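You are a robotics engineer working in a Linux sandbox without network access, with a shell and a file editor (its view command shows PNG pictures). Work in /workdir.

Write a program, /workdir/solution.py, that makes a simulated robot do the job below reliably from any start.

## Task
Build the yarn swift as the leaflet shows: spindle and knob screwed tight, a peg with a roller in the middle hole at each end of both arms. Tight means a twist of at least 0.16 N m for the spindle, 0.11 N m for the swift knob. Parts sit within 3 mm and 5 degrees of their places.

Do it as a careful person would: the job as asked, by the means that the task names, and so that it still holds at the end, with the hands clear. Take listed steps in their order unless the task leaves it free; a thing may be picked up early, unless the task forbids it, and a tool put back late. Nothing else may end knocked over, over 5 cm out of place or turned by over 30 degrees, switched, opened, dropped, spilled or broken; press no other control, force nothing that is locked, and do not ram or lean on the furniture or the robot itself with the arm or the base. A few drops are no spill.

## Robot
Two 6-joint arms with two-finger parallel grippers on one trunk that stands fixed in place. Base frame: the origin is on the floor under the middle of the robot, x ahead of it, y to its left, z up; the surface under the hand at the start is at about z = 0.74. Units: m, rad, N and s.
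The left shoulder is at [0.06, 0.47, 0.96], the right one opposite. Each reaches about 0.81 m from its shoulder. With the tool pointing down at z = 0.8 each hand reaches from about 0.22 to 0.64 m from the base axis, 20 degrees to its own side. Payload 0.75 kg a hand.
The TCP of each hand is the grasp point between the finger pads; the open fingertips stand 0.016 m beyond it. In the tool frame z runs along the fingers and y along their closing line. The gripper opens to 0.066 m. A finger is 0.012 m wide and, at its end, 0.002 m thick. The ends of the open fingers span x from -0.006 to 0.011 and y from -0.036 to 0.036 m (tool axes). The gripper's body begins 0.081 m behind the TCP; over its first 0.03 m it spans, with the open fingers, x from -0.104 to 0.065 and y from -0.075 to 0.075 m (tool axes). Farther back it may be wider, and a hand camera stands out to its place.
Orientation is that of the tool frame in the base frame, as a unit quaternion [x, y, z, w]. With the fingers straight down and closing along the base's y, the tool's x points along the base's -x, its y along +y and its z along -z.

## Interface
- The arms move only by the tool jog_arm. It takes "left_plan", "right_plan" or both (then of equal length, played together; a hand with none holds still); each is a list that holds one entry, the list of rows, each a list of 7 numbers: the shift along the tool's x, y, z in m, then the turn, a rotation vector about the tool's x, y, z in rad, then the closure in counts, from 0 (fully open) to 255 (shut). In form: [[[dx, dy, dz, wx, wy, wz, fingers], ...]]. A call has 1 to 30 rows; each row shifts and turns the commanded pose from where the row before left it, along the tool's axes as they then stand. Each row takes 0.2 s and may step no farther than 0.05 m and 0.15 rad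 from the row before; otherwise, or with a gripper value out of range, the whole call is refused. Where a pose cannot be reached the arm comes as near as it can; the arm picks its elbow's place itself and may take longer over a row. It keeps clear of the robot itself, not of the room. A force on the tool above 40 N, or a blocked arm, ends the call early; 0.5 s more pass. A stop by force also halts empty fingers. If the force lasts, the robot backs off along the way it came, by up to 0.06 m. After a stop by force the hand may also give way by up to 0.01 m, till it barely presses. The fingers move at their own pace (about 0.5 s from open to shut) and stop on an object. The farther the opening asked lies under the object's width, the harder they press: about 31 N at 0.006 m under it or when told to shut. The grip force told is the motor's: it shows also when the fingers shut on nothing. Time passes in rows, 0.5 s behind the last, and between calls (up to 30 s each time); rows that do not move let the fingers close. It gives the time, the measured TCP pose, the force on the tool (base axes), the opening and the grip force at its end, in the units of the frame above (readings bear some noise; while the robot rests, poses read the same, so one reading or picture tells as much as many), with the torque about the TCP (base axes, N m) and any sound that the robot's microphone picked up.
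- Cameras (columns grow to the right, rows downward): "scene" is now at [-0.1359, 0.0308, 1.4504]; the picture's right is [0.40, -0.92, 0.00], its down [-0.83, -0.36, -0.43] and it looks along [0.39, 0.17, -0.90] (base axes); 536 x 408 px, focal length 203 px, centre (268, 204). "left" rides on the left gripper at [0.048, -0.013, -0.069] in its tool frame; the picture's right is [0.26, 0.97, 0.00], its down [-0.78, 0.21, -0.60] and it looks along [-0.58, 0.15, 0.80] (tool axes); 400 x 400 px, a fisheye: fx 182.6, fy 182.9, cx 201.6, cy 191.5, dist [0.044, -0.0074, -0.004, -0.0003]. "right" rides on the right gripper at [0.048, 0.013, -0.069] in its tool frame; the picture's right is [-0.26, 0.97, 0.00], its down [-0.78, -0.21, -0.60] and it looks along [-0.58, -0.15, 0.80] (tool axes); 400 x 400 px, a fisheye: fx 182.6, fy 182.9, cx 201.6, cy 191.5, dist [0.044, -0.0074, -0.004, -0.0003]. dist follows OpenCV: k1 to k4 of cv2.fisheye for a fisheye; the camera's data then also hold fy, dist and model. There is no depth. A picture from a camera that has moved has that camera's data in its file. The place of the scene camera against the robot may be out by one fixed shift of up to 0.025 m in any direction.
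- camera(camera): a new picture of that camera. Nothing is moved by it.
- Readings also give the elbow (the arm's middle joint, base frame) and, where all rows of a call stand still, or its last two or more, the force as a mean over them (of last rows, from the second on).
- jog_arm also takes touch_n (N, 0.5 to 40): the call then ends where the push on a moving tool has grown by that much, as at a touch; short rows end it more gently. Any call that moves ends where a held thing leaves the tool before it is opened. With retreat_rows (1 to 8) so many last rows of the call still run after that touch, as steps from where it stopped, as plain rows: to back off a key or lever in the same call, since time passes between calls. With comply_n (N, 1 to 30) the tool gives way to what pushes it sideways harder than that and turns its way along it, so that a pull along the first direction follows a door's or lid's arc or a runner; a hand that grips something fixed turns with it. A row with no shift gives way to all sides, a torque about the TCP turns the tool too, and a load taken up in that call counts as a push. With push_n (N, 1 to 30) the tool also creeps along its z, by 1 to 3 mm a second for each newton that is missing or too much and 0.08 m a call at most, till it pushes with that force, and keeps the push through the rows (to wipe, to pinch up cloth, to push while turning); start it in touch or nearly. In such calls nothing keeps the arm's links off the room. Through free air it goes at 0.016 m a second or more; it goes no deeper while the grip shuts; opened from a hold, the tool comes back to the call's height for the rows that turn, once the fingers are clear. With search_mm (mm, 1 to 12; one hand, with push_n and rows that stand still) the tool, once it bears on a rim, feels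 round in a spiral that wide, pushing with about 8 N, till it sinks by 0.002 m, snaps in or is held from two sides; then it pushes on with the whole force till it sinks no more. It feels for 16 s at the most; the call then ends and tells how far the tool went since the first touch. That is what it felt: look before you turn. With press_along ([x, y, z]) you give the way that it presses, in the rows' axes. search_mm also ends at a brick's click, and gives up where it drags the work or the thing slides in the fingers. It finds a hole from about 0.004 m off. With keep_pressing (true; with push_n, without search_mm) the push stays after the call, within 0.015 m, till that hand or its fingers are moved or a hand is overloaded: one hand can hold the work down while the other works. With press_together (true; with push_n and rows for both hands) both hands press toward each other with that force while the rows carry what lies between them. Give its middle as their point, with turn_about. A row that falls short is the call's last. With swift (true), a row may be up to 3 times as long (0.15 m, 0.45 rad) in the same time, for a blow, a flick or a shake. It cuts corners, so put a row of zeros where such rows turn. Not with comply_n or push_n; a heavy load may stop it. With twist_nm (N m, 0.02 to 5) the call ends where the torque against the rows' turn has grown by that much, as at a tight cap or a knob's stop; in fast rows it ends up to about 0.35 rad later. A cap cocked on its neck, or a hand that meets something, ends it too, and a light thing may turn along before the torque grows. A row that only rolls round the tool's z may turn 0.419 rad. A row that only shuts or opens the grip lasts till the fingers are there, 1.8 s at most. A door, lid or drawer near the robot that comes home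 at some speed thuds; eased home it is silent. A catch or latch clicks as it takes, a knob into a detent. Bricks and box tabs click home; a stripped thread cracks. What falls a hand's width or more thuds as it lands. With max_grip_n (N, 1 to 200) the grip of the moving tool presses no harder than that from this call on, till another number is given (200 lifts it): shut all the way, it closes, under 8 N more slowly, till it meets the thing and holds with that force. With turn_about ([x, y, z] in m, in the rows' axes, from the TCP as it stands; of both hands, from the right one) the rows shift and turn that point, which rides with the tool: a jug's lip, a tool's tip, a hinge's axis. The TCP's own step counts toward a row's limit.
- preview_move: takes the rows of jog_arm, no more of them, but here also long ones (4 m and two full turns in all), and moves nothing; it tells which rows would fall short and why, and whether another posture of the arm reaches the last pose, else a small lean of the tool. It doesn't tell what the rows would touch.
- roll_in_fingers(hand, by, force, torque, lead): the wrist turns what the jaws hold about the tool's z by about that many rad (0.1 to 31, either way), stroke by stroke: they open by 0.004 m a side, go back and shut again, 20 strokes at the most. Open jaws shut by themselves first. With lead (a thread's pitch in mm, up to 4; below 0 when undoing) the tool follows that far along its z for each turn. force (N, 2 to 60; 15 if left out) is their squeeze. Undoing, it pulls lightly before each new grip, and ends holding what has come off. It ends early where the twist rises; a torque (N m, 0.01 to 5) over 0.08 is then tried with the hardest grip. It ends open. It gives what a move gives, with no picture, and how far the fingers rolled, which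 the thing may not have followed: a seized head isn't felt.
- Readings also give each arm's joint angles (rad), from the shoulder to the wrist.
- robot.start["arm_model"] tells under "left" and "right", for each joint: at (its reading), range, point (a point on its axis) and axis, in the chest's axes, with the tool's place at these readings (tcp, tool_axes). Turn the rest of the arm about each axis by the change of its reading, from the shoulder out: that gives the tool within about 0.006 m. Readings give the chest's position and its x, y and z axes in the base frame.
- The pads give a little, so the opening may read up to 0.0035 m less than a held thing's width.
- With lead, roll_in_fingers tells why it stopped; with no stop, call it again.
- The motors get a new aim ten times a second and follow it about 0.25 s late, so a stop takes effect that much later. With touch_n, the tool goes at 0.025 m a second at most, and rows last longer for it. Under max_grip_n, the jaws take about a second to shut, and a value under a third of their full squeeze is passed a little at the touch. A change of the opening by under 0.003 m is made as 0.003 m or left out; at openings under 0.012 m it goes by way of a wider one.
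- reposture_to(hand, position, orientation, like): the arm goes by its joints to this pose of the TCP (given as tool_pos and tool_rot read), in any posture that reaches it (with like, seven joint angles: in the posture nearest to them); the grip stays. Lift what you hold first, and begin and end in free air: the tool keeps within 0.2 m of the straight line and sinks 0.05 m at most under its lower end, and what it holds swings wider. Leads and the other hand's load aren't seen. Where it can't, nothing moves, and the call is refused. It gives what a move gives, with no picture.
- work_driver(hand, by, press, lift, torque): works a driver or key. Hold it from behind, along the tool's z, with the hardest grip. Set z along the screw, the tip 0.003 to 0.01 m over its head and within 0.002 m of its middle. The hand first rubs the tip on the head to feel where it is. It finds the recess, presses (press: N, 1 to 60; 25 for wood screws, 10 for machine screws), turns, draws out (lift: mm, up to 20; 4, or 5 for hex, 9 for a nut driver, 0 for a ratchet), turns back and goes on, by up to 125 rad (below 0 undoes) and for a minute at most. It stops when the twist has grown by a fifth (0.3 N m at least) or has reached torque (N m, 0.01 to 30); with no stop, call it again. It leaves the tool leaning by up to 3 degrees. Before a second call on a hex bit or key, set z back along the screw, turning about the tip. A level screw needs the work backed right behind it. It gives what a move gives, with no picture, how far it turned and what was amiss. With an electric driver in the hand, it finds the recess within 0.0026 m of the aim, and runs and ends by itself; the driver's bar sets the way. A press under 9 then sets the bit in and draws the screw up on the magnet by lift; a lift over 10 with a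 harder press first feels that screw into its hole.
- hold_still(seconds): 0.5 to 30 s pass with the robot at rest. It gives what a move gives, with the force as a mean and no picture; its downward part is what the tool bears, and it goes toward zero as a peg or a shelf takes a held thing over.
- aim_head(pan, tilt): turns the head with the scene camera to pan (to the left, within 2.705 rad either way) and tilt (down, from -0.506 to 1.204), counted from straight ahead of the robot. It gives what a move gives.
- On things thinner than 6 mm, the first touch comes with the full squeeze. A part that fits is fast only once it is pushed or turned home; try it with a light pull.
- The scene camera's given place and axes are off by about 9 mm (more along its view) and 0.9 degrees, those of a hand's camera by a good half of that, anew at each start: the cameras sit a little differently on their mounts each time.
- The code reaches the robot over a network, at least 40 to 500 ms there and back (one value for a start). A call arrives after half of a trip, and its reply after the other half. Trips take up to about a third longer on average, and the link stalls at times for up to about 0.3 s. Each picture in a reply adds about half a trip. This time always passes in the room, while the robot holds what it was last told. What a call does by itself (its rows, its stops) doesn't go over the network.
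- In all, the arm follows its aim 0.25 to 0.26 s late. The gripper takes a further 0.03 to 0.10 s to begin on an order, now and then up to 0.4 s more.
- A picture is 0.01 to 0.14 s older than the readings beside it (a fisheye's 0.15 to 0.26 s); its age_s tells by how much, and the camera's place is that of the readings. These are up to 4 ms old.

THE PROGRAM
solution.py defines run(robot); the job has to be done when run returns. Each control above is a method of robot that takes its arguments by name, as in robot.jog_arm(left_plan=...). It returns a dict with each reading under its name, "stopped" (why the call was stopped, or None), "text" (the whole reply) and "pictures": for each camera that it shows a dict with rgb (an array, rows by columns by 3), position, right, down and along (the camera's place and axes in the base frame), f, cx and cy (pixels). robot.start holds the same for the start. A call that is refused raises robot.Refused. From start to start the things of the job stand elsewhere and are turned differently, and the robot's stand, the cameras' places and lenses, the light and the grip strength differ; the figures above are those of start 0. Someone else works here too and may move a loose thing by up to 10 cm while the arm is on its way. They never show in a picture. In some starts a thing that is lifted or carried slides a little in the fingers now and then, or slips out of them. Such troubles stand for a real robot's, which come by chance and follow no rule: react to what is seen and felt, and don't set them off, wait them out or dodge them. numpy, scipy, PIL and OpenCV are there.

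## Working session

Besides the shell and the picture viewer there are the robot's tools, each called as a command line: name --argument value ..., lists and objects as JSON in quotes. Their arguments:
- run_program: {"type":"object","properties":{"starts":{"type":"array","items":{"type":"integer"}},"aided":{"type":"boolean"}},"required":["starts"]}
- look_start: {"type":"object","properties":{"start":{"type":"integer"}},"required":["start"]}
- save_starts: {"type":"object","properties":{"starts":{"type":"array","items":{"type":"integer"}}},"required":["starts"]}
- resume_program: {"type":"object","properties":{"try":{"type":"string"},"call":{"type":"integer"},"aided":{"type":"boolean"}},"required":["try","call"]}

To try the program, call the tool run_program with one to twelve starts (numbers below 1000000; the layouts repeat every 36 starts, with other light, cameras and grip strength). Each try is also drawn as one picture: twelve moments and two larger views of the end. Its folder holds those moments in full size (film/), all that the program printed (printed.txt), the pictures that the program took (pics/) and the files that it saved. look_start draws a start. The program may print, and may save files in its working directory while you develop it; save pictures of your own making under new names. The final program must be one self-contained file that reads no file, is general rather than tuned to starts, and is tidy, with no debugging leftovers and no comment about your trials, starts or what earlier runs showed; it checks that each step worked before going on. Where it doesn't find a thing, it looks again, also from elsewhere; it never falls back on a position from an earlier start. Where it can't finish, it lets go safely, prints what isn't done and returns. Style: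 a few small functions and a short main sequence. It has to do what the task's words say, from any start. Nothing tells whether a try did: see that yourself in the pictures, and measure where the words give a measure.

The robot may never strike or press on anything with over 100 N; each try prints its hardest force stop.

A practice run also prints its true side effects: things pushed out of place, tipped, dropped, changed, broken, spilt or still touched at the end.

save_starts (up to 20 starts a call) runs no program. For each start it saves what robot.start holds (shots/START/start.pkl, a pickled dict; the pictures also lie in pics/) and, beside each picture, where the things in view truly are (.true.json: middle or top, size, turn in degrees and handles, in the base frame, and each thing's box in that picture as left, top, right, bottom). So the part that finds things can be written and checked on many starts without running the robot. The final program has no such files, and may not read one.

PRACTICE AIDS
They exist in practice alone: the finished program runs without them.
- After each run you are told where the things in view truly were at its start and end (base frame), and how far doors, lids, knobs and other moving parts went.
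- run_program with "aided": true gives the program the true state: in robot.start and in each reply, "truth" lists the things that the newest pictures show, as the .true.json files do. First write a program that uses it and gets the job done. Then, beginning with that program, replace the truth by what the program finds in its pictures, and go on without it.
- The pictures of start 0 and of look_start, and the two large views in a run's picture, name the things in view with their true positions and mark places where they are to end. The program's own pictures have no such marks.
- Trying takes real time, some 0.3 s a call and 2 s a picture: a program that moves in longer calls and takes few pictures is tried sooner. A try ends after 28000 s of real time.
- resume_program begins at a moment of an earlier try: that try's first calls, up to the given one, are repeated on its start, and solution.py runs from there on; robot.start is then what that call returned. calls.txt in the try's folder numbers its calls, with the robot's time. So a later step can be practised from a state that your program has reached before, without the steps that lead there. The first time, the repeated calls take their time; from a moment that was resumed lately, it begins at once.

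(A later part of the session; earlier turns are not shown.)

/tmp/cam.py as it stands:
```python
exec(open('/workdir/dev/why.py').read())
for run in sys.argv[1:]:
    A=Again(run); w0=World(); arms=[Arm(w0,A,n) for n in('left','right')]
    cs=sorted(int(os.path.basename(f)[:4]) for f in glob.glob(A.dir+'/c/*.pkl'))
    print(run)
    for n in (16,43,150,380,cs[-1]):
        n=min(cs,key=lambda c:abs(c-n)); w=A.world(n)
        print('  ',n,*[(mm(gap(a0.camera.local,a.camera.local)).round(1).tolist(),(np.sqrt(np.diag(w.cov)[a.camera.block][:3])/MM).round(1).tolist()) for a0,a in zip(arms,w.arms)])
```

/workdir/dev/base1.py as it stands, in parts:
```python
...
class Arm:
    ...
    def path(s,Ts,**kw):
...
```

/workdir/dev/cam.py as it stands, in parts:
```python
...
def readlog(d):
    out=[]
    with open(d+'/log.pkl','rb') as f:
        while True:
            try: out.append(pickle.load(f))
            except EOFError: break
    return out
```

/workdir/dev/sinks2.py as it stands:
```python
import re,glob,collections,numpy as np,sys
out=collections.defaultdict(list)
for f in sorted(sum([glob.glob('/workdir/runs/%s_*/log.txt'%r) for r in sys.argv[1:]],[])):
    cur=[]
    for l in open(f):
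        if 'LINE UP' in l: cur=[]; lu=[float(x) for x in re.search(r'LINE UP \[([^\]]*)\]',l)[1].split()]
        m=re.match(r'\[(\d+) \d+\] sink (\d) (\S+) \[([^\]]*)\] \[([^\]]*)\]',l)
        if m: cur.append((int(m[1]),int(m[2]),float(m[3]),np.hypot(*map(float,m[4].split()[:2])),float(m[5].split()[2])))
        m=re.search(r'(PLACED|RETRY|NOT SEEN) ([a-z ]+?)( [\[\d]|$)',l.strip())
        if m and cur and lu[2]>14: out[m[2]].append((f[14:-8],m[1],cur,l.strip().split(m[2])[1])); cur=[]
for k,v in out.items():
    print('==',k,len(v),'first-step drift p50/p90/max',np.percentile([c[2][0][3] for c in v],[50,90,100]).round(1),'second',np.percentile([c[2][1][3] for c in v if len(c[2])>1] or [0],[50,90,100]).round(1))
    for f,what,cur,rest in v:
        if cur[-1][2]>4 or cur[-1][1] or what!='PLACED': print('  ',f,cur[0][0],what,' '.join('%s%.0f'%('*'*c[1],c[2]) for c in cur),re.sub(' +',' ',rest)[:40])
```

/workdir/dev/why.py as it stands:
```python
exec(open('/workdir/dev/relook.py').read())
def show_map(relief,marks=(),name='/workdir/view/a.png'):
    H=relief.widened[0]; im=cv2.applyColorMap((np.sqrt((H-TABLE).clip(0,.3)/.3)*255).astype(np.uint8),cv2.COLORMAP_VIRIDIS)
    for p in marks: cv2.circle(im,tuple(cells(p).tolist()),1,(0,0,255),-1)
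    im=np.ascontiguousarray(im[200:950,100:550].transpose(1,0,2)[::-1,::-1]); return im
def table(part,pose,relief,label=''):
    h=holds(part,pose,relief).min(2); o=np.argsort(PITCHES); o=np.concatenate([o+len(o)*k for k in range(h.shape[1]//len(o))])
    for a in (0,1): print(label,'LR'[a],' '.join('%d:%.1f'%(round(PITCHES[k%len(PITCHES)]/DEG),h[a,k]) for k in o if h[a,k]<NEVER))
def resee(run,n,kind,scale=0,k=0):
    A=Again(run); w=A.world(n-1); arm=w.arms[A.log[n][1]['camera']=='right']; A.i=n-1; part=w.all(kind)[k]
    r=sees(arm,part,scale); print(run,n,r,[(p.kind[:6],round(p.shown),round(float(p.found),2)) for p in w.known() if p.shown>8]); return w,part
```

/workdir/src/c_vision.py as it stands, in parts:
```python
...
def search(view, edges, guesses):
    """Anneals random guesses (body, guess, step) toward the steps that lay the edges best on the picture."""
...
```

run_program --starts '[4104,4105,4106,4107,4109,4111,4113,4116,4118,4120,4122,4124]' --aided true

```text
start 4104: the program ran to its end; ended at 1958 s after 1214 calls; force stops 0; side effects: none; picture: runs/062_start4104/film.png
truly, at the start (base frame, m): swift base middle [0.488, 0.389, 0.75], turned 161.0 degrees; cross foot middle [0.429, 0.539, 0.75], turned -8.0 degrees; riser sleeve middle [0.276, 0.362, 0.75], turned -16.0 degrees; thrust washer middle [0.237, 0.238, 0.744], turned -136.0 degrees; pale arm middle [0.458, 0.647, 0.75], turned -5.0 degrees; red arm middle [0.42, 0.776, 0.75], turned 171.0 degrees; top washer middle [0.506, 0.222, 0.744], turned 160.0 degrees; wooden peg middle [0.562, -0.017, 0.786], turned -105.0 degrees; yarn roller middle [0.253, 0.155, 0.765], turned -132.0 degrees; wooden peg middle [0.55, -0.06, 0.786], turned -105.0 degrees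; yarn roller middle [0.266, 0.085, 0.765], turned -78.0 degrees; wooden peg middle [0.538, -0.103, 0.786], turned -105.0 degrees; yarn roller middle [0.268, -0.064, 0.765], turned -75.0 degrees; wooden peg middle [0.526, -0.147, 0.786], turned -105.0 degrees; yarn roller middle [0.306, -0.125, 0.765], turned 14.0 degrees; spindle middle [0.455, 0.045, 0.751], turned -1.0 degrees
truly, at the end (base frame, m): swift base middle [0.419, 0.182, 0.75], turned 69.0 degrees; cross foot middle [0.419, 0.182, 0.75], turned -21.0 degrees; pale arm middle [0.419, 0.182, 0.814], turned -113.0 degrees; red arm middle [0.419, 0.182, 0.814], turned 156.0 degrees; wooden peg middle [0.361, 0.045, 0.851], turned -69.0 degrees; yarn roller middle [0.361, 0.045, 0.849], turned 164.0 degrees; yarn roller middle [0.478, 0.32, 0.849], turned 94.0 degrees; yarn roller middle [0.282, 0.244, 0.849], turned -175.0 degrees; yarn roller middle [0.555, 0.121, 0.849], turned 91.0 degrees; swift knob middle [0.419, 0.182, 0.844], turned 109.0 degrees; peg block middle [0.547, -0.063, 0.751], turned -106.0 degrees

start 4105: the program ran to its end; ended at 2776 s after 1337 calls; force stops 0; side effects: none; picture: runs/062_start4105/film.png
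truly, at the start (base frame, m): swift base middle [0.378, 0.127, 0.75], turned -2.0 degrees; cross foot middle [0.529, 0.287, 0.75], turned 62.0 degrees; riser sleeve middle [0.421, -0.24, 0.75], turned -114.0 degrees; thrust washer middle [0.545, 0.031, 0.744], turned -179.0 degrees; pale arm middle [0.518, 0.518, 0.75], turned 2.0 degrees; red arm middle [0.455, 0.593, 0.75], turned -3.0 degrees; top washer middle [0.323, -0.176, 0.744], turned 158.0 degrees; wooden peg middle [0.565, -0.145, 0.786], turned -85.0 degrees; yarn roller middle [0.401, 0.004, 0.765], turned -3.0 degrees; wooden peg middle [0.569, -0.19, 0.786], turned -85.0 degrees; yarn roller middle [0.474, -0.016, 0.765], turned 18.0 degrees; wooden peg middle [0.573, -0.235, 0.786], turned -85.0 degrees; yarn roller middle [0.281, -0.121, 0.765], turned -85.0 degrees; wooden peg middle [0.577, -0.28, 0.786], turned -85.0 degrees; yarn roller middle [0.492, -0.111, 0.765], turned -73.0 degrees; spindle middle [0.556, 0.039, 0.753], turned 168.0 degrees
truly, at the end (base frame, m): swift base middle [0.399, 0.173, 0.75], turned -120.0 degrees; cross foot middle [0.399, 0.173, 0.75], turned 150.0 degrees; pale arm middle [0.4, 0.173, 0.814], turned -122.0 degrees; red arm middle [0.4, 0.173, 0.814], turned -33.0 degrees; wooden peg middle [0.321, 0.046, 0.851], turned -29.0 degrees; yarn roller middle [0.526, 0.092, 0.849], turned 58.0 degrees; yarn roller middle [0.321, 0.046, 0.849], turned 36.0 degrees; yarn roller middle [0.274, 0.254, 0.849], turned 150.0 degrees; wooden peg middle [0.274, 0.254, 0.851], turned -119.0 degrees; yarn roller middle [0.479, 0.301, 0.849], turned 130.0 degrees; swift knob middle [0.399, 0.173, 0.844], turned -40.0 degrees; peg block middle [0.564, -0.191, 0.751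], turned -84.0 degrees

start 4106: the program ran to its end; ended at 2527 s after 1259 calls; force stops 0; side effects: none; picture: runs/062_start4106/film.png
truly, at the start (base frame, m): swift base middle [0.307, 0.097, 0.75], turned 77.0 degrees; cross foot middle [0.404, 0.408, 0.75], turned 25.0 degrees; riser sleeve middle [0.5, 0.238, 0.75], turned 156.0 degrees; thrust washer middle [0.338, -0.202, 0.744], turned 155.0 degrees; pale arm middle [0.49, 0.575, 0.75], turned 1.0 degrees; red arm middle [0.518, 0.694, 0.75], turned 20.0 degrees; wooden peg middle [0.534, -0.084, 0.786], turned -89.0 degrees; yarn roller middle [0.395, -0.016, 0.765], turned 64.0 degrees; wooden peg middle [0.535, -0.129, 0.786], turned -89.0 degrees; yarn roller middle [0.319, -0.1, 0.765], turned -75.0 degrees; wooden peg middle [0.535, -0.174, 0.786], turned -89.0 degrees; yarn roller middle [0.459, -0.104, 0.765], turned -75.0 degrees; wooden peg middle [0.536, -0.219, 0.786], turned -89.0 degrees; yarn roller middle [0.422, -0.243, 0.765], turned -57.0 degrees; spindle middle [0.497, 0.067, 0.751], turned 62.0 degrees; swift knob middle [0.238, -0.257, 0.75], turned -99.0 degrees
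truly, at the end (base frame, m): swift base middle [0.402, 0.111, 0.75], turned -158.0 degrees; cross foot middle [0.402, 0.111, 0.75], turned -67.0 degrees; pale arm middle [0.402, 0.111, 0.814], turned 20.0 degrees; red arm middle [0.402, 0.111, 0.814], turned -70.0 degrees; wooden peg middle [0.261, 0.059, 0.851], turned -82.0 degrees; yarn roller middle [0.261, 0.058, 0.849], turned 116.0 degrees; wooden peg middle [0.454, -0.03, 0.851], turned 53.0 degrees; yarn roller middle [0.542, 0.164, 0.849], turned 105.0 degrees; yarn roller middle [0.454, -0.03, 0.849], turned 35.0 degrees; wooden peg middle [0.351, 0.252, 0.851], turned -148.0 degrees; yarn roller middle [0.351, 0.252, 0.849], turned -113.0 degrees; swift knob middle [0.402, 0.111, 0.844], turned 88.0 degrees; peg block middle [0.528, -0.132, 0.751], turned -90.0 degrees

start 4107: the program ran to its end; ended at 2189 s after 1287 calls; force stops 0; side effects: none; picture: runs/062_start4107/film.png
truly, at the start (base frame, m): swift base middle [0.278, 0.27, 0.75], turned 77.0 degrees; cross foot middle [0.482, 0.277, 0.75], turned 65.0 degrees; riser sleeve middle [0.339, -0.23, 0.75], turned 134.0 degrees; thrust washer middle [0.381, -0.307, 0.744], turned 164.0 degrees; pale arm middle [0.428, 0.495, 0.75], turned 9.0 degrees; red arm middle [0.395, 0.664, 0.75], turned 8.0 degrees; top washer middle [0.418, -0.24, 0.744], turned 38.0 degrees; wooden peg middle [0.505, -0.009, 0.786], turned -83.0 degrees; yarn roller middle [0.4, 0.098, 0.765], turned -104.0 degrees; wooden peg middle [0.51, -0.053, 0.786], turned -83.0 degrees; yarn roller middle [0.34, -0.038, 0.765], turned -106.0 degrees; wooden peg middle [0.515, -0.098, 0.786], turned -83.0 degrees; yarn roller middle [0.372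, -0.107, 0.765], turned -66.0 degrees; wooden peg middle [0.52, -0.143, 0.786], turned -83.0 degrees; yarn roller middle [0.312, -0.116, 0.765], turned -79.0 degrees; spindle middle [0.417, -0.006, 0.751], turned 162.0 degrees
truly, at the end (base frame, m): swift base middle [0.384, 0.23, 0.75], turned -117.0 degrees; cross foot middle [0.384, 0.23, 0.75], turned -27.0 degrees; riser sleeve middle [0.384, 0.231, 0.786], turned 171.0 degrees; thrust washer middle [0.384, 0.231, 0.8], turned -54.0 degrees; pale arm middle [0.384, 0.231, 0.814], turned -117.0 degrees; red arm middle [0.384, 0.231, 0.814], turned -27.0 degrees; top washer middle [0.384, 0.231, 0.828], turned -134.0 degrees; wooden peg middle [0.317, 0.097, 0.851], turned -24.0 degrees; yarn roller middle [0.317, 0.096, 0.849], turned 16.0 degrees; wooden peg middle [0.516, 0.163, 0.851], turned 50.0 degrees; yarn roller middle [0.25, 0.299, 0.849], turned 138.0 degrees; yarn roller middle [0.452, 0.365, 0.849], turned 132.0 degrees; yarn roller middle [0.516, 0.163, 0.849], turned 57.0 degrees; spindle middle [0.384, 0.23, 0.794], turned -68.0 degrees; swift knob middle [0.384, 0.23, 0.844], turned -124.0 degrees; peg block middle [0.506, -0.059, 0.751], turned -84.0 degrees

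start 4109: the program ran to its end; ended at 2104 s after 1245 calls; force stops 0; side effects: none; picture: runs/062_start4109/film.png
truly, at the start (base frame, m): swift base middle [0.334, 0.255, 0.75], turned 39.0 degrees; cross foot middle [0.384, 0.443, 0.75], turned 158.0 degrees; riser sleeve middle [0.564, 0.302, 0.75], turned 31.0 degrees; thrust washer middle [0.46, -0.082, 0.744], turned 82.0 degrees; pale arm middle [0.364, 0.578, 0.75], turned 11.0 degrees; red arm middle [0.324, 0.782, 0.75], turned 37.0 degrees; top washer middle [0.326, -0.169, 0.744], turned -114.0 degrees; wooden peg middle [0.57, 0.008, 0.786], turned -84.0 degrees; yarn roller middle [0.435, 0.083, 0.765], turned -66.0 degrees; wooden peg middle [0.575, -0.037, 0.786], turned -84.0 degrees; yarn roller middle [0.247, 0.071, 0.765], turned -97.0 degrees; wooden peg middle [0.579, -0.081, 0.786], turned -84.0 degrees; yarn roller middle [0.241, -0.071, 0.765], turned -101.0 degrees; wooden peg middle [0.584, -0.126, 0.786], turned -84.0 degrees; yarn roller middle [0.367, -0.086, 0.765], turned -53.0 degrees; spindle middle [0.605, 0.061, 0.751], turned -30.0 degrees
truly, at the end (base frame, m): swift base middle [0.419, 0.198, 0.75], turned -124.0 degrees; cross foot middle [0.419, 0.198, 0.75], turned 147.0 degrees; thrust washer middle [0.419, 0.198, 0.8], turned 117.0 degrees; pale arm middle [0.419, 0.198, 0.814], turned -126.0 degrees; red arm middle [0.419, 0.198, 0.814], turned -37.0 degrees; yarn roller middle [0.507, 0.32, 0.849], turned 32.0 degrees; yarn roller middle [0.332, 0.076, 0.849], turned -122.0 degrees; wooden peg middle [0.506, 0.32, 0.851], turned 133.0 degrees; yarn roller middle [0.54, 0.107, 0.849], turned 25.0 degrees; yarn roller middle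 [0.299, 0.288, 0.849], turned -150.0 degrees; swift knob middle [0.419, 0.198, 0.844], turned -106.0 degrees; succulent middle [0.681, 0.819, 0.792], turned -72.0 degrees; peg block middle [0.57, -0.036, 0.751], turned -84.0 degrees

start 4111: the program ran to its end; ended at 2001 s after 1244 calls; force stops 0; side effects: none; picture: runs/062_start4111/film.png
truly, at the start (base frame, m): swift base middle [0.578, 0.231, 0.75], turned -177.0 degrees; cross foot middle [0.561, 0.431, 0.75], turned -166.0 degrees; riser sleeve middle [0.294, -0.087, 0.75], turned 81.0 degrees; thrust washer middle [0.396, -0.009, 0.744], turned 87.0 degrees; pale arm middle [0.601, 0.584, 0.75], turned -5.0 degrees; red arm middle [0.543, 0.684, 0.75], turned -5.0 degrees; top washer middle [0.462, 0.03, 0.744], turned -128.0 degrees; wooden peg middle [0.549, -0.075, 0.786], turned -109.0 degrees; yarn roller middle [0.536, 0.133, 0.765], turned -127.0 degrees; wooden peg middle [0.534, -0.117, 0.786], turned -109.0 degrees; yarn roller middle [0.571, 0.05, 0.765], turned -63.0 degrees; wooden peg middle [0.518, -0.16, 0.786], turned -109.0 degrees; yarn roller middle [0.433, -0.096, 0.765], turned -88.0 degrees; wooden peg middle [0.503, -0.202, 0.786], turned -109.0 degrees; yarn roller middle [0.355, -0.106, 0.765], turned -64.0 degrees; spindle middle [0.564, -0.032, 0.796], turned -109.0 degrees
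truly, at the end (base frame, m): swift base middle [0.399, 0.159, 0.75], turned 52.0 degrees; cross foot middle [0.399, 0.159, 0.75], turned 143.0 degrees; pale arm middle [0.399, 0.16, 0.814], turned -129.0 degrees; red arm middle [0.399, 0.16, 0.814], turned 139.0 degrees; wooden peg middle [0.304, 0.043, 0.851], turned -69.0 degrees; yarn roller middle [0.304, 0.044, 0.849], turned -104.0 degrees; yarn roller middle [0.286, 0.257, 0.849], turned -124.0 degrees; yarn roller middle [0.494, 0.276, 0.849], turned 116.0 degrees; wooden peg middle [0.286, 0.256, 0.851], turned -172.0 degrees; yarn roller middle [0.514, 0.062, 0.849], turned 42.0 degrees; swift knob middle [0.399, 0.159, 0.844], turned -15.0 degrees; peg block middle [0.528, -0.117, 0.751], turned -110.0 degrees

start 4113: the program ran to its end; ended at 2443 s after 1366 calls; force stops 0; side effects: none; picture: runs/062_start4113/film.png
truly, at the start (base frame, m): swift base middle [0.369, 0.156, 0.75], turned 104.0 degrees; cross foot middle [0.498, 0.216, 0.75], turned 84.0 degrees; riser sleeve middle [0.275, -0.249, 0.75], turned -178.0 degrees; thrust washer middle [0.338, -0.2, 0.744], turned -49.0 degrees; pale arm middle [0.566, 0.436, 0.75], turned -1.0 degrees; red arm middle [0.509, 0.607, 0.75], turned -174.0 degrees; top washer middle [0.675, -0.198, 0.744], turned -23.0 degrees; wooden peg middle [0.531, -0.113, 0.786], turned -90.0 degrees; yarn roller middle [0.381, -0.035, 0.765], turned -157.0 degrees; wooden peg middle [0.531, -0.158, 0.786], turned -90.0 degrees; yarn roller middle [0.515, -0.008, 0.765], turned -84.0 degrees; wooden peg middle [0.531, -0.203, 0.786], turned -90.0 degrees; yarn roller middle [0.422, -0.203, 0.765], turned -109.0 degrees; wooden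 peg middle [0.531, -0.248, 0.786], turned -90.0 degrees; yarn roller middle [0.456, -0.297, 0.765], turned -65.0 degrees; spindle middle [0.532, -0.068, 0.796], turned -90.0 degrees
truly, at the end (base frame, m): swift base middle [0.393, 0.164, 0.75], turned 75.0 degrees; cross foot middle [0.393, 0.164, 0.75], turned 165.0 degrees; pale arm middle [0.392, 0.164, 0.814], turned -107.0 degrees; red arm middle [0.392, 0.164, 0.814], turned 162.0 degrees; wooden peg middle [0.349, 0.021, 0.851], turned -48.0 degrees; yarn roller middle [0.535, 0.118, 0.849], turned -113.0 degrees; wooden peg middle [0.535, 0.119, 0.851], turned 71.0 degrees; yarn roller middle [0.349, 0.02, 0.849], turned -69.0 degrees; wooden peg middle [0.436, 0.307, 0.851], turned 151.0 degrees; yarn roller middle [0.436, 0.308, 0.849], turned 116.0 degrees; wooden peg middle [0.25, 0.21, 0.851], turned -157.0 degrees; yarn roller middle [0.249, 0.21, 0.849], turned -129.0 degrees; swift knob middle [0.393, 0.164, 0.844], turned -157.0 degrees; peg block middle [0.528, -0.158, 0.751], turned -90.0 degrees

start 4116: the program ran to its end; ended at 2219 s after 1298 calls; force stops 0; side effects: none; picture: runs/062_start4116/film.png
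truly, at the start (base frame, m): swift base middle [0.376, 0.285, 0.75], turned -85.0 degrees; cross foot middle [0.404, 0.483, 0.75], turned 13.0 degrees; riser sleeve middle [0.518, 0.115, 0.75], turned -108.0 degrees; thrust washer middle [0.252, 0.244, 0.744], turned -118.0 degrees; pale arm middle [0.311, 0.669, 0.75], turned 10.0 degrees; red arm middle [0.317, 0.793, 0.75], turned -180.0 degrees; top washer middle [0.378, 0.02, 0.744], turned 131.0 degrees; wooden peg middle [0.484, 0.009, 0.786], turned -84.0 degrees; yarn roller middle [0.328, 0.129, 0.765], turned -64.0 degrees; wooden peg middle [0.489, -0.036, 0.786], turned -84.0 degrees; yarn roller middle [0.257, 0.05, 0.765], turned -92.0 degrees; wooden peg middle [0.494, -0.081, 0.786], turned -84.0 degrees; yarn roller middle [0.366, -0.074, 0.765], turned -95.0 degrees; wooden peg middle [0.499, -0.125, 0.786], turned -84.0 degrees; yarn roller middle [0.347, -0.149, 0.765], turned -78.0 degrees; spindle middle [0.588, 0.079, 0.751], turned -5.0 degrees
truly, at the end (base frame, m): swift base middle [0.378, 0.226, 0.75], turned -99.0 degrees; cross foot middle [0.378, 0.226, 0.75], turned -9.0 degrees; pale arm middle [0.378, 0.226, 0.814], turned -100.0 degrees; red arm middle [0.378, 0.226, 0.814], turned 169.0 degrees; wooden peg middle [0.35, 0.079, 0.851], turned -149.0 degrees; yarn roller middle [0.35, 0.079, 0.849], turned -119.0 degrees; wooden peg middle [0.525, 0.196, 0.851], turned 49.0 degrees; yarn roller middle [0.231, 0.256, 0.849], turned 148.0 degrees; yarn roller middle [0.525, 0.196, 0.849], turned -15.0 degrees; yarn roller middle [0.406, 0.374, 0.849], turned 150.0 degrees; swift knob middle [0.378, 0.226, 0.844], turned -137.0 degrees; yarn swift leaflet middle [0.682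, 0.436, 0.873], turned -87.0 degrees; peg block middle [0.488, -0.038, 0.751], turned -85.0 degrees; succulent middle [0.654, 0.847, 0.792], turned -72.0 degrees

start 4118: the program ran to its end; ended at 2408 s after 1235 calls; force stops 0; side effects: none; picture: runs/062_start4118/film.png
truly, at the start (base frame, m): swift base middle [0.415, 0.139, 0.75], turned -20.0 degrees; cross foot middle [0.534, 0.358, 0.75], turned 101.0 degrees; riser sleeve middle [0.448, -0.055, 0.75], turned -135.0 degrees; thrust washer middle [0.244, -0.016, 0.744], turned -32.0 degrees; pale arm middle [0.406, 0.539, 0.75], turned 0.0 degrees; red arm middle [0.429, 0.636, 0.75], turned -169.0 degrees; top washer middle [0.611, -0.144, 0.744], turned 39.0 degrees; wooden peg middle [0.518, -0.068, 0.786], turned -89.0 degrees; yarn roller middle [0.424, 0.02, 0.765], turned -93.0 degrees; wooden peg middle [0.519, -0.113, 0.786], turned -89.0 degrees; yarn roller middle [0.483, 0.044, 0.765], turned -69.0 degrees; wooden peg middle [0.52, -0.158, 0.786], turned -89.0 degrees; yarn roller middle [0.376, -0.098, 0.765], turned -66.0 degrees; wooden peg middle [0.521, -0.203, 0.786], turned -89.0 degrees; yarn roller middle [0.287, -0.214, 0.765], turned -93.0 degrees; spindle middle [0.606, 0.05, 0.751], turned -1.0 degrees
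truly, at the end (base frame, m): swift base middle [0.43, 0.153, 0.75], turned -120.0 degrees; cross foot middle [0.43, 0.152, 0.75], turned 150.0 degrees; thrust washer middle [0.43, 0.153, 0.8], turned -46.0 degrees; pale arm middle [0.43, 0.153, 0.814], turned -122.0 degrees; red arm middle [0.43, 0.152, 0.814], turned 148.0 degrees; top washer middle [0.43, 0.153, 0.828], turned 30.0 degrees; wooden peg middle [0.351, 0.026, 0.851], turned -76.0 degrees; yarn roller middle [0.558, 0.073, 0.849], turned 71.0 degrees; wooden peg middle [0.559, 0.074, 0.851], turned 76.0 degrees; yarn roller middle [0.351, 0.026, 0.849], turned -114.0 degrees; yarn roller middle [0.304, 0.231, 0.849], turned -144.0 degrees; yarn roller middle [0.51, 0.28, 0.849], turned 37.0 degrees; spindle middle [0.43, 0.153, 0.794], turned -86.0 degrees; swift knob middle [0.43, 0.153, 0.844], turned -162.0 degrees; peg block middle [0.514, -0.116, 0.751], turned -89.0 degrees; succulent middle [0.763, 0.752, 0.792], turned -77.0 degrees

start 4120: the program ran to its end; ended at 2067 s after 1260 calls; force stops 0; side effects: none; picture: runs/062_start4120/film.png
truly, at the start (base frame, m): swift base middle [0.395, 0.25, 0.75], turned 102.0 degrees; cross foot middle [0.566, 0.253, 0.75], turned -91.0 degrees; riser sleeve middle [0.359, -0.126, 0.75], turned 112.0 degrees; thrust washer middle [0.525, 0.049, 0.744], turned 157.0 degrees; pale arm middle [0.532, 0.604, 0.75], turned -13.0 degrees; red arm middle [0.514, 0.714, 0.75], turned -12.0 degrees; top washer middle [0.378, -0.311, 0.744], turned 168.0 degrees; wooden peg middle [0.5, -0.069, 0.786], turned -92.0 degrees; yarn roller middle [0.388, 0.052, 0.765], turned -101.0 degrees; wooden peg middle [0.499,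 -0.114, 0.786], turned -92.0 degrees; yarn roller middle [0.415, -0.003, 0.765], turned -99.0 degrees; wooden peg middle [0.497, -0.159, 0.786], turned -92.0 degrees; yarn roller middle [0.255, 0.013, 0.765], turned -109.0 degrees; wooden peg middle [0.496, -0.204, 0.786], turned -92.0 degrees; yarn roller middle [0.34, -0.068, 0.765], turned -101.0 degrees; spindle middle [0.623, 0.058, 0.751], turned -77.0 degrees
truly, at the end (base frame, m): swift base middle [0.407, 0.143, 0.75], turned -151.0 degrees; cross foot middle [0.407, 0.143, 0.75], turned 120.0 degrees; pale arm middle [0.407, 0.143, 0.814], turned 28.0 degrees; red arm middle [0.407, 0.143, 0.814], turned -62.0 degrees; wooden peg middle [0.274, 0.071, 0.851], turned -75.0 degrees; yarn roller middle [0.54, 0.214, 0.849], turned 46.0 degrees; yarn roller middle [0.477, 0.01, 0.849], turned 4.0 degrees; yarn roller middle [0.274, 0.071, 0.849], turned -142.0 degrees; wooden peg middle [0.337, 0.274, 0.851], turned -155.0 degrees; yarn roller middle [0.337, 0.274, 0.849], turned -176.0 degrees; swift knob middle [0.407, 0.143, 0.844], turned -102.0 degrees; peg block middle [0.492, -0.115, 0.751], turned -94.0 degrees

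start 4122: the program ran to its end; ended at 2129 s after 1136 calls; force stops 0; side effects: none; picture: runs/062_start4122/film.png
truly, at the start (base frame, m): swift base middle [0.588, 0.13, 0.75], turned -86.0 degrees; cross foot middle [0.43, 0.39, 0.75], turned 58.0 degrees; riser sleeve middle [0.472, 0.181, 0.75], turned 33.0 degrees; thrust washer middle [0.399, 0.142, 0.744], turned -107.0 degrees; pale arm middle [0.592, 0.545, 0.75], turned 178.0 degrees; red arm middle [0.494, 0.632, 0.75], turned -4.0 degrees; top washer middle [0.315, -0.123, 0.744], turned 154.0 degrees; wooden peg middle [0.601, -0.118, 0.786], turned -108.0 degrees; yarn roller middle [0.448, -0.036, 0.765], turned -94.0 degrees; wooden peg middle [0.587, -0.161, 0.786], turned -108.0 degrees; yarn roller middle [0.352, -0.073, 0.765], turned -109.0 degrees; wooden peg middle [0.573, -0.203, 0.786], turned -108.0 degrees; yarn roller middle [0.424, -0.089, 0.765], turned -131.0 degrees; wooden peg middle [0.559, -0.246, 0.786], turned -108.0 degrees; yarn roller middle [0.306, -0.238, 0.765], turned -105.0 degrees; spindle middle [0.615, -0.075, 0.796], turned -108.0 degrees
truly, at the end (base frame, m): swift base middle [0.395, 0.129, 0.75], turned -102.0 degrees; cross foot middle [0.395, 0.129, 0.75], turned -12.0 degrees; pale arm middle [0.395, 0.129, 0.814], turned 76.0 degrees; red arm middle [0.395, 0.129, 0.814], turned -15.0 degrees; wooden peg middle [0.359, -0.017, 0.851], turned -107.0 degrees; yarn roller middle [0.359, -0.017, 0.849], turned -170.0 degrees; yarn roller middle [0.541, 0.09, 0.849], turned -67.0 degrees; wooden peg middle [0.432, 0.275, 0.851], turned 103.0 degrees; yarn roller middle [0.432, 0.275, 0.849], turned 22.0 degrees; wooden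 peg middle [0.249, 0.168, 0.851], turned -175.0 degrees; yarn roller middle [0.249, 0.168, 0.849], turned 152.0 degrees; swift knob middle [0.395, 0.129, 0.844], turned 72.0 degrees; peg block middle [0.582, -0.163, 0.751], turned -108.0 degrees

start 4124: the program ran to its end; ended at 2254 s after 1190 calls; force stops 0; side effects: none; picture: runs/062_start4124/film.png
truly, at the start (base frame, m): swift base middle [0.362, 0.079, 0.75], turned -95.0 degrees; cross foot middle [0.376, 0.288, 0.75], turned -8.0 degrees; riser sleeve middle [0.306, -0.119, 0.75], turned 137.0 degrees; thrust washer middle [0.231, 0.066, 0.744], turned 144.0 degrees; pale arm middle [0.407, 0.371, 0.75], turned -6.0 degrees; red arm middle [0.416, 0.563, 0.75], turned 24.0 degrees; top washer middle [0.528, -0.405, 0.744], turned -179.0 degrees; wooden peg middle [0.542, -0.193, 0.786], turned -81.0 degrees; yarn roller middle [0.455, -0.175, 0.765], turned -123.0 degrees; wooden peg middle [0.549, -0.237, 0.786], turned -81.0 degrees; yarn roller middle [0.304, -0.196, 0.765], turned -118.0 degrees; wooden peg middle [0.556, -0.281, 0.786], turned -81.0 degrees; yarn roller middle [0.278, -0.315, 0.765], turned -107.0 degrees; wooden peg middle [0.564, -0.326, 0.786], turned -81.0 degrees; yarn roller middle [0.252, -0.376, 0.765], turned -81.0 degrees; spindle middle [0.573, -0.137, 0.751], turned -133.0 degrees
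truly, at the end (base frame, m): swift base middle [0.43, 0.139, 0.75], turned -137.0 degrees; cross foot middle [0.43, 0.139, 0.75], turned -45.0 degrees; pale arm middle [0.43, 0.139, 0.814], turned 42.0 degrees; red arm middle [0.43, 0.139, 0.814], turned -49.0 degrees; wooden peg middle [0.319, 0.038, 0.851], turned -33.0 degrees; yarn roller middle [0.331, 0.252, 0.849], turned 160.0 degrees; yarn roller middle [0.541, 0.241, 0.849], turned 76.0 degrees; wooden peg middle [0.541, 0.24, 0.851], turned 149.0 degrees; yarn roller middle [0.529, 0.026, 0.849], turned -69.0 degrees; wooden peg middle [0.331, 0.251, 0.851], turned -135.0 degrees; yarn roller middle [0.319, 0.038, 0.849], turned 126.0 degrees; swift knob middle [0.43, 0.139, 0.844], turned 34.0 degrees; peg block middle [0.546, -0.239, 0.751], turned -81.0 degrees; succulent middle [0.784, 0.52, 0.792], turned -82.0 degrees
```

```bash
cd /workdir && cp -r src old/ctx13b && for d in runs/062_*; do echo "== $d"; grep -E "TROUBLE|DROPPED|FAILED|FINISHED|TRIAL|DRAG|RECOVERED|RETRY" $d/log.txt | sed 's/  */ /g' | cut -c1-150;  grep STROKE $d/log.txt | awk '{for(i=1;i<=NF;i++) if($i=="best") printf "%s%s ", substr($4,1,2), $(i+1)} END{printf " | "}' | sed 's/\(s[pw]0.0 \)\+/… /g'; grep PRESSED $d/log.txt | sed 's/.*PRESSED \[ *//' | awk '{printf "%s ", $3} END{print ""}'; done; python3 dev/sinks2.py 062 | grep -v "PLACED 4[0-9] 3[0-9] 3[0-9] "
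```

```text
== runs/062_start4104
[691 1076] TROUBLE the fingers have met something beside the wooden peg
[698 1089] TROUBLE the fingers have met something beside the wooden peg
[1214 1958] FINISHED real 3202
… sp0.25 sp0.22 … sw0.387 sw0.237  | 1. 0.6 0.8 1. 
== runs/062_start4105
[47 140] TRIAL cross foot ([0.529, 0.287, 0.75], 62.0, 0)
[47 140] DRAG cross foot [534.3 275.5 750. ] [-0.7 0.7 0. ] 20 0.003
[54 162] DRAGGED [ 7.9 -6.3 8.9] [-31.7 23.8 1. ]
[60 173] RECOVERED cross foot ([0.505, 0.307, 0.75], 73.0, 0)
[62 176] TRIAL top washer ([0.323, -0.176, 0.744], 158.0, 0)
[62 176] DRAG top washer [ 317.5 -182.9 744. ] [0.9 0.4 0. ] 20 0.005
[69 197] DRAGGED [-5.4 -3.9 14.9] [40.6 19.6 0.8]
[75 208] RECOVERED top washer ([0.364, -0.154, 0.744], 158.0, 0)
[77 211] TRIAL swift knob ([0.345, -0.283, 0.75], -83.0, 0)
[77 211] DRAG swift knob [ 338.6 -290.9 750.1] [-0.4 0.9 0. ] 20 0.001
[83 226] DRAGGED [-3.4 -3.7 1.4] [-22.3 41.9 -4.1]
[89 235] RECOVERED swift knob None
[91 238] TRIAL red arm ([0.455, 0.593, 0.75], -3.0, 0)
[91 238] DRAG red arm [467.6 583.4 750. ] [0.9 0.4 0. ] 20 0.0
[98 255] DRAGGED [-8.7 -3.7 14.5] [42.7 16.9 0. ]
[104 267] RECOVERED red arm ([0.498, 0.61, 0.75], -3.0, 0)
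[146 343] TROUBLE the cross foot slides in the fingers
[167 381] RETRY cross foot
[484 999] TROUBLE the thrust washer is not where it was thought to be
[1337 2775] FINISHED real 3917
sp0.07 sp0.06 … sp0.238 sp0.268 … sw0.362 sw0.275  | 0.7 0.8 0.9 0.8 
== runs/062_start4106
[1259 2527] FINISHED real 3706
… sp0.228 sp0.235 … sw0.235 sw0.362  | 0.7 1.2 0.8 1.1 
== runs/062_start4107
[1287 2189] FINISHED real 3324
sp0.07 … sp0.273 sp0.22 … sw0.253 sw0.275  | 0.9 0.4 1.3 0.6 
== runs/062_start4109
[47 113] TRIAL riser sleeve ([0.564, 0.302, 0.75], 31.0, 0)
[47 113] DRAG riser sleeve [566.4 297.7 750. ] [-0.9 -0.4 0. ] 20 0.022
[54 131] DRAGGED [ 5.1 -1.7 -2.3] [-53. -14.2 -17.6]
[60 141] RECOVERED riser sleeve ([0.57, 0.307, 0.75], 49.0, 0)
[62 143] TRIAL thrust washer ([0.46, -0.082, 0.744], 82.0, 0)
[62 143] DRAG thrust washer [457.1 -85.8 744. ] [0. 1. 0.] 20 0.086
[69 159] DRAGGED [-3.3 -7.3 10.6] [ 7.6 40.2 0.5]
[75 168] RECOVERED thrust washer ([0.465, -0.04, 0.744], 82.0, 0)
[77 169] TRIAL pale arm ([0.364, 0.578, 0.75], 11.0, 0)
[77 169] DRAG pale arm [368.3 575.8 750. ] [0.9 0.4 0. ] 13 0.0
[84 184] DRAGGED [-7.7 -3. 15.4] [43. 16.8 0.3]
[90 195] RECOVERED pale arm ([0.408, 0.594, 0.75], 11.0, 0)
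[92 196] TRIAL yarn roller ([0.435, 0.083, 0.765], -66.0, 0)
[92 196] DRAG yarn roller [434.6 79.4 765. ] [0. 1. 0.] 20 0.0
[98 210] DRAGGED [ 3.7 -4.4 -2. ] [ -6.6 55.6 -20.9]
[104 220] RECOVERED yarn roller ([0.463, 0.092, 0.755], -11.0, 90)
[106 222] TRIAL spindle ([0.605, 0.061, 0.751], -30.0, 98)
[106 222] DRAG spindle [604.7 53.7 750. ] [0.4 0.9 0. ] 7 1000.0
[106 222] TRIAL FAILED spindle no hand can get the spindle to its place
[1245 2104] FINISHED real 3226
… sp0.263 sp0.283 … sw0.33 sw0.27  | 0.5 0.5 0.5 0.3 
== runs/062_start4111
[96 229] TROUBLE the swift base is not where it was thought to be
[1244 2001] FINISHED real 3107
… sp0.225 … sp0.255 sp0.247 … sw0.177 sw0.298  | 1. 0.7 0.9 0.7 
== runs/062_start4113
[93 205] RETRY cross foot
[102 218] RETRY cross foot
[1366 2443] FINISHED real 3782
… sp0.07 … sp0.248 sp0.243 … sw0.07 … sw0.07 … sw0.227 sw0.185  | 0.9 1. 1.3 1.4 
== runs/062_start4116
[162 343] RETRY cross foot
[173 358] RETRY cross foot
[187 393] RETRY cross foot
[511 900] TROUBLE the swift knob is not where it was thought to be
[1298 2218] FINISHED real 3332
… sp0.06 sp0.24 sp0.268 … sw0.182 sw0.24  | 0.2 0.4 0.8 1.6 
== runs/062_start4118
[64 167] TROUBLE the swift base slides in the fingers
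[362 718] TROUBLE the thrust washer is not where it was thought to be
[1235 2408] FINISHED real 3428
… sp0.06 … sp0.245 sp0.265 … sw0.23 sw0.27  | 0.7 1. 1.2 1.1 
== runs/062_start4120
[115 219] RETRY cross foot
[128 236] RETRY cross foot
[1260 2067] FINISHED real 3136
… sp0.068 … sp0.232 sp0.25 … sw0.18 sw0.227  | 0.6 1. 0.3 1.1 
== runs/062_start4122
[1136 2128] FINISHED real 3249
… sp0.23 sp0.27 … sw0.24 sw0.253  | 0.8 0.7 0.5 1. 
== runs/062_start4124
[1190 2254] FINISHED real 3325
… sp0.07 … sp0.268 sp0.232 … sw0.065 … sw0.177 sw0.24  | 0.6 0.7 0.6 1. 
== cross foot 13 first-step drift p50/p90/max [1.3 2.4 2.5] second [2.1 3.7 4.5]
   062_start4106 118 PLACED 3 *-1  [ 0.2 -0.2 0.1 0.4 0.3 -0.3]
   062_start4107 110 PLACED 5 *-1  [-0.3 0.3 0.3 0.3 0.6 -0.1]
   062_start4113 117 PLACED 6 *6 **0  [-0.2 0. 0.6 0.1 0.5 0.1]
   062_start4116 184 RETRY 6 *6 **6 ***5 
   062_start4120 141 PLACED 3 *-0  [-0.3 0. 1.1 0.8 -0. -0.5]
== spindle 4 first-step drift p50/p90/max [0.9 2.  2.4] second [0.8 2.3 2.9]
== riser sleeve 12 first-step drift p50/p90/max [0.6 1.2 1.6] second [0.6 1.  1.2]
== thrust washer 12 first-step drift p50/p90/max [0.6 1.8 2.5] second [1.6 4.6 5.4]
== pale arm 12 first-step drift p50/p90/max [0.7 1.2 1.9] second [0.7 1.1 1.2]
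== red arm 12 first-step drift p50/p90/max [0.9 1.6 1.9] second [1.2 1.4 1.7]
   062_start4105 609 PLACED 26 18 11 8  [ 0.2 0.3 0.6 -0.7 -0. -0.6]
   062_start4116 592 PLACED 27 19 10 7  [-0.2 0.4 1.9 -0.6 0.8 -0. ]
   062_start4118 523 PLACED 28 20 16  [ 0.2 0.1 2.6 -0.2 0.6 0. ]
== top washer 14 first-step drift p50/p90/max [0.8 1.  1.1] second [0.9 1.4 1.5]
   062_start4105 636 PLACED 18 9 6  [ 0.2 -0.2 -0.1 0. -0.1 0.1]
   062_start4118 551 PLACED 18 10 5 5  [-0.1 0.3 -0.6 -0.1 -0.1 -0.1]
   062_start4120 581 PLACED 16 8 6  [ 0.4 0.3 -0.1 -0.2 -0. 0.1]
== yarn roller 50 first-step drift p50/p90/max [0.8 1.4 1.8] second [0.9 1.6 3.4]
== swift base 1 first-step drift p50/p90/max [0.3 0.3 0.3] second [0.5 0.5 0.5]
```

```bash
cd /workdir && H=30 W=150 dev/l 62 4104 680 712; cat > /tmp/f1.py <<'E'
import sys,glob,re,numpy as np
sys.path.insert(0,'/workdir/dev')
from cam import readlog
for d in sorted(glob.glob('/workdir/runs/06[12]_start4*')):
    L=None
    for l in open(d+'/log.txt'):
        if 'LINE UP' in l: lu=l
        if 'SEEN' in l: seen=l
        if 'astride' in l:
            L=L or list(readlog(d)); n=int(lu[1:].split()[0]); T={t['name']:t for t in L[n][2].get('truth') or []}
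            est=[float(x) for x in re.search(r'UP \[([^\]]*)',lu)[1].split()]; a=[float(x) for x in re.search(r'astride \[([^\]]*)',l)[1].split()]
            s=''
            if 'cross foot' in T and 'swift base' in T:
                f,b=T['cross foot'],T['swift base']; y=np.radians(b['yaw']+90); u=np.array([np.cos(y),np.sin(y),0]); u*=np.sign(u[0])
                tool=L[n-1][2][L[n][1]['camera']+'_tool_pos']; side=np.sign((np.array(tool)-b['centre'])@u)
                s='true along %.1f dz %.0f dyaw %.0f drift along %.1f hand side %d'%((np.array(f['centre'])-b['centre'])@u*1e3,(f['centre'][2]-b['centre'][2])*1e3,(f['yaw']-b['yaw'])%180-90,np.array(a[:3])@u,side)
            print(d[-4:],n,'MISS' if a[2]>17 else 'ok  ','est',est[0],'h',a[2],s,' '.join(re.findall(r'(?:foot|base):\S+',seen)))
E
python3 /tmp/f1.py
```

```text
[683 1059] CHECKPOINT tight swift knob
[684 1059] CHECKPOINT after fit_knob
[684 1059] STEP fit_pegs real 1538
[684 1059] route wooden peg 2.499 stop 0 left pitch -35.0 width 10.0
[691 1076] at grasp [3. -0.5 15.8]
[691 1076] TROUBLE the fingers have met something beside the wooden peg
[692 1077] route wooden peg 2.452 stop 0 left pitch -35.0 width 10.0
[698 1089] at grasp [1.5 0.4 14.2]
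[698 1089] TROUBLE the fingers have met something beside the wooden peg
[699 1090] route wooden peg 2.666 stop 0 right pitch -28.0 width 10.0
[707 1110] at grasp [-1.5 -0.8 6.1]
[708 1111] at grasp [0.5 0.9 6.3]
[709 1112] at grasp [0.1 0.5 2.2]
[710 1113] GRIP wooden peg 8.6
4038 114 ok   est -0.1 h 13.5 true along -0.1 dz 23 dyaw 0 drift along -0.3 hand side 1 base:586/0.69 foot:212/0.72
4040 145 ok   est 0.4 h 14.4 true along 1.3 dz 24 dyaw 0 drift along -0.8 hand side 1 foot:223/0.65 base:274/0.85
4043 88 ok   est -0.4 h 12.5 true along 0.9 dz 23 dyaw 0 drift along -0.9 hand side 1 foot:209/0.77 base:238/0.70
4047 113 ok   est -0.0 h 13.8 true along 0.4 dz 25 dyaw 1 drift along -0.6 hand side 1 base:273/0.85 foot:229/0.78
4049 137 MISS est 0.8 h 18.4 true along 1.2 dz 25 dyaw 0 drift along 1.0 hand side 1 base:249/0.86 foot:210/0.81
4049 146 ok   est -0.2 h 14.6 true along -1.4 dz 25 dyaw 0 drift along 0.2 hand side 1 base:254/0.74 foot:210/0.78
4053 119 ok   est 0.5 h 13.9 true along 0.4 dz 25 dyaw 0 drift along -0.4 hand side 1 base:254/0.81 foot:388/0.82
4056 92 ok   est 0.8 h 16.1 true along 0.4 dz 24 dyaw 0 drift along 2.7 hand side 1 base:595/0.91 foot:212/0.70
4058 158 MISS est -0.3 h 19.7  foot:221/0.78 base:264/0.84
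4058 169 MISS est 0.6 h 19.7  foot:222/0.77 base:264/0.78
4058 178 ok   est 0.4 h 11.5  foot:223/0.73 base:261/0.75
4059 94 ok   est 0.3 h 14.8 true along 0.2 dz 26 dyaw 0 drift along 0.0 hand side 1 base:260/0.79 foot:335/0.73
4061 155 ok   est 0.5 h 13.4 true along 0.4 dz 24 dyaw 0 drift along -0.1 hand side 1 foot:199/0.79 base:239/0.73
4104 88 ok   est 0.6 h 14.1 true along -0.8 dz 23 dyaw 0 drift along 0.4 hand side 1 foot:206/0.79 base:234/0.78
4105 166 MISS est 0.2 h 17.5 true along 1.7 dz 24 dyaw 1 drift along 1.3 hand side 1 base:266/0.81 foot:224/0.77
4105 175 ok   est 0.8 h 14.0 true along 0.1 dz 25 dyaw 1 drift along 0.5 hand side 1 base:264/0.90 foot:220/0.78
4106 115 ok   est 0.3 h 13.1 true along 0.1 dz 25 dyaw 0 drift along -0.9 hand side 1 foot:411/0.82 base:605/0.88
4107 107 ok   est 0.7 h 16.8 true along 0.1 dz 24 dyaw 0 drift along 0.6 hand side 1 foot:209/0.83 base:247/0.71
4109 149 ok   est -0.1 h 14.2 true along -0.8 dz 24 dyaw 1 drift along -0.7 hand side 1 foot:410/0.73 base:255/0.80
4111 147 ok   est -0.2 h 14.2 true along -0.3 dz 24 dyaw 0 drift along 0.1 hand side 1 base:239/0.69 foot:208/0.82
4113 92 MISS est 0.1 h 19.2 true along 0.4 dz 24 dyaw 0 drift along 2.1 hand side 1 foot:408/0.77 base:254/0.77
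4113 101 MISS est 0.0 h 19.5 true along -1.6 dz 24 dyaw 0 drift along 2.6 hand side 1 foot:414/0.78 base:257/0.72
4113 114 ok   est -0.0 h 16.9 true along 1.3 dz 23 dyaw 0 drift along -0.3 hand side 1 foot:408/0.81 base:248/0.76
4116 161 MISS est 0.5 h 17.5 true along 0.7 dz 25 dyaw 0 drift along 0.1 hand side 1 foot:221/0.82 base:275/0.72
4116 172 MISS est -0.8 h 18.8 true along -2.3 dz 25 dyaw -1 drift along 1.2 hand side 1 foot:225/0.77 base:273/0.83
4116 181 ok   est -0.0 h 16.4 true along 0.8 dz 25 dyaw -1 drift along -0.0 hand side 1 foot:220/0.81 base:270/0.81
4116 201 ok   est 1.1 h 15.9 true along 0.6 dz 26 dyaw 0 drift along 1.3 hand side 1 foot:219/0.80 base:268/0.89
4118 109 ok   est 0.6 h 12.2 true along 0.3 dz 24 dyaw 0 drift along 0.1 hand side 1 foot:205/0.71 base:266/0.76
4120 114 MISS est -0.3 h 18.0 true along 0.6 dz 26 dyaw 1 drift along -0.5 hand side 1 base:265/0.79 foot:389/0.72
4120 127 MISS est 0.2 h 18.3 true along -1.3 dz 25 dyaw 0 drift along 2.0 hand side 1 base:269/0.75 foot:393/0.76
4120 138 ok   est -0.3 h 11.5 true along 0.1 dz 22 dyaw 0 drift along -1.4 hand side 1 base:253/0.71 foot:389/0.73
4122 111 ok   est -0.4 h 12.9 true along -0.7 dz 24 dyaw 0 drift along -1.5 hand side 1 foot:210/0.76 base:386/0.75
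4124 88 ok   est -0.0 h 13.1 true along -0.2 dz 24 dyaw 0 drift along -0.9 hand side 1 base:265/0.81 foot:212/0.79
```

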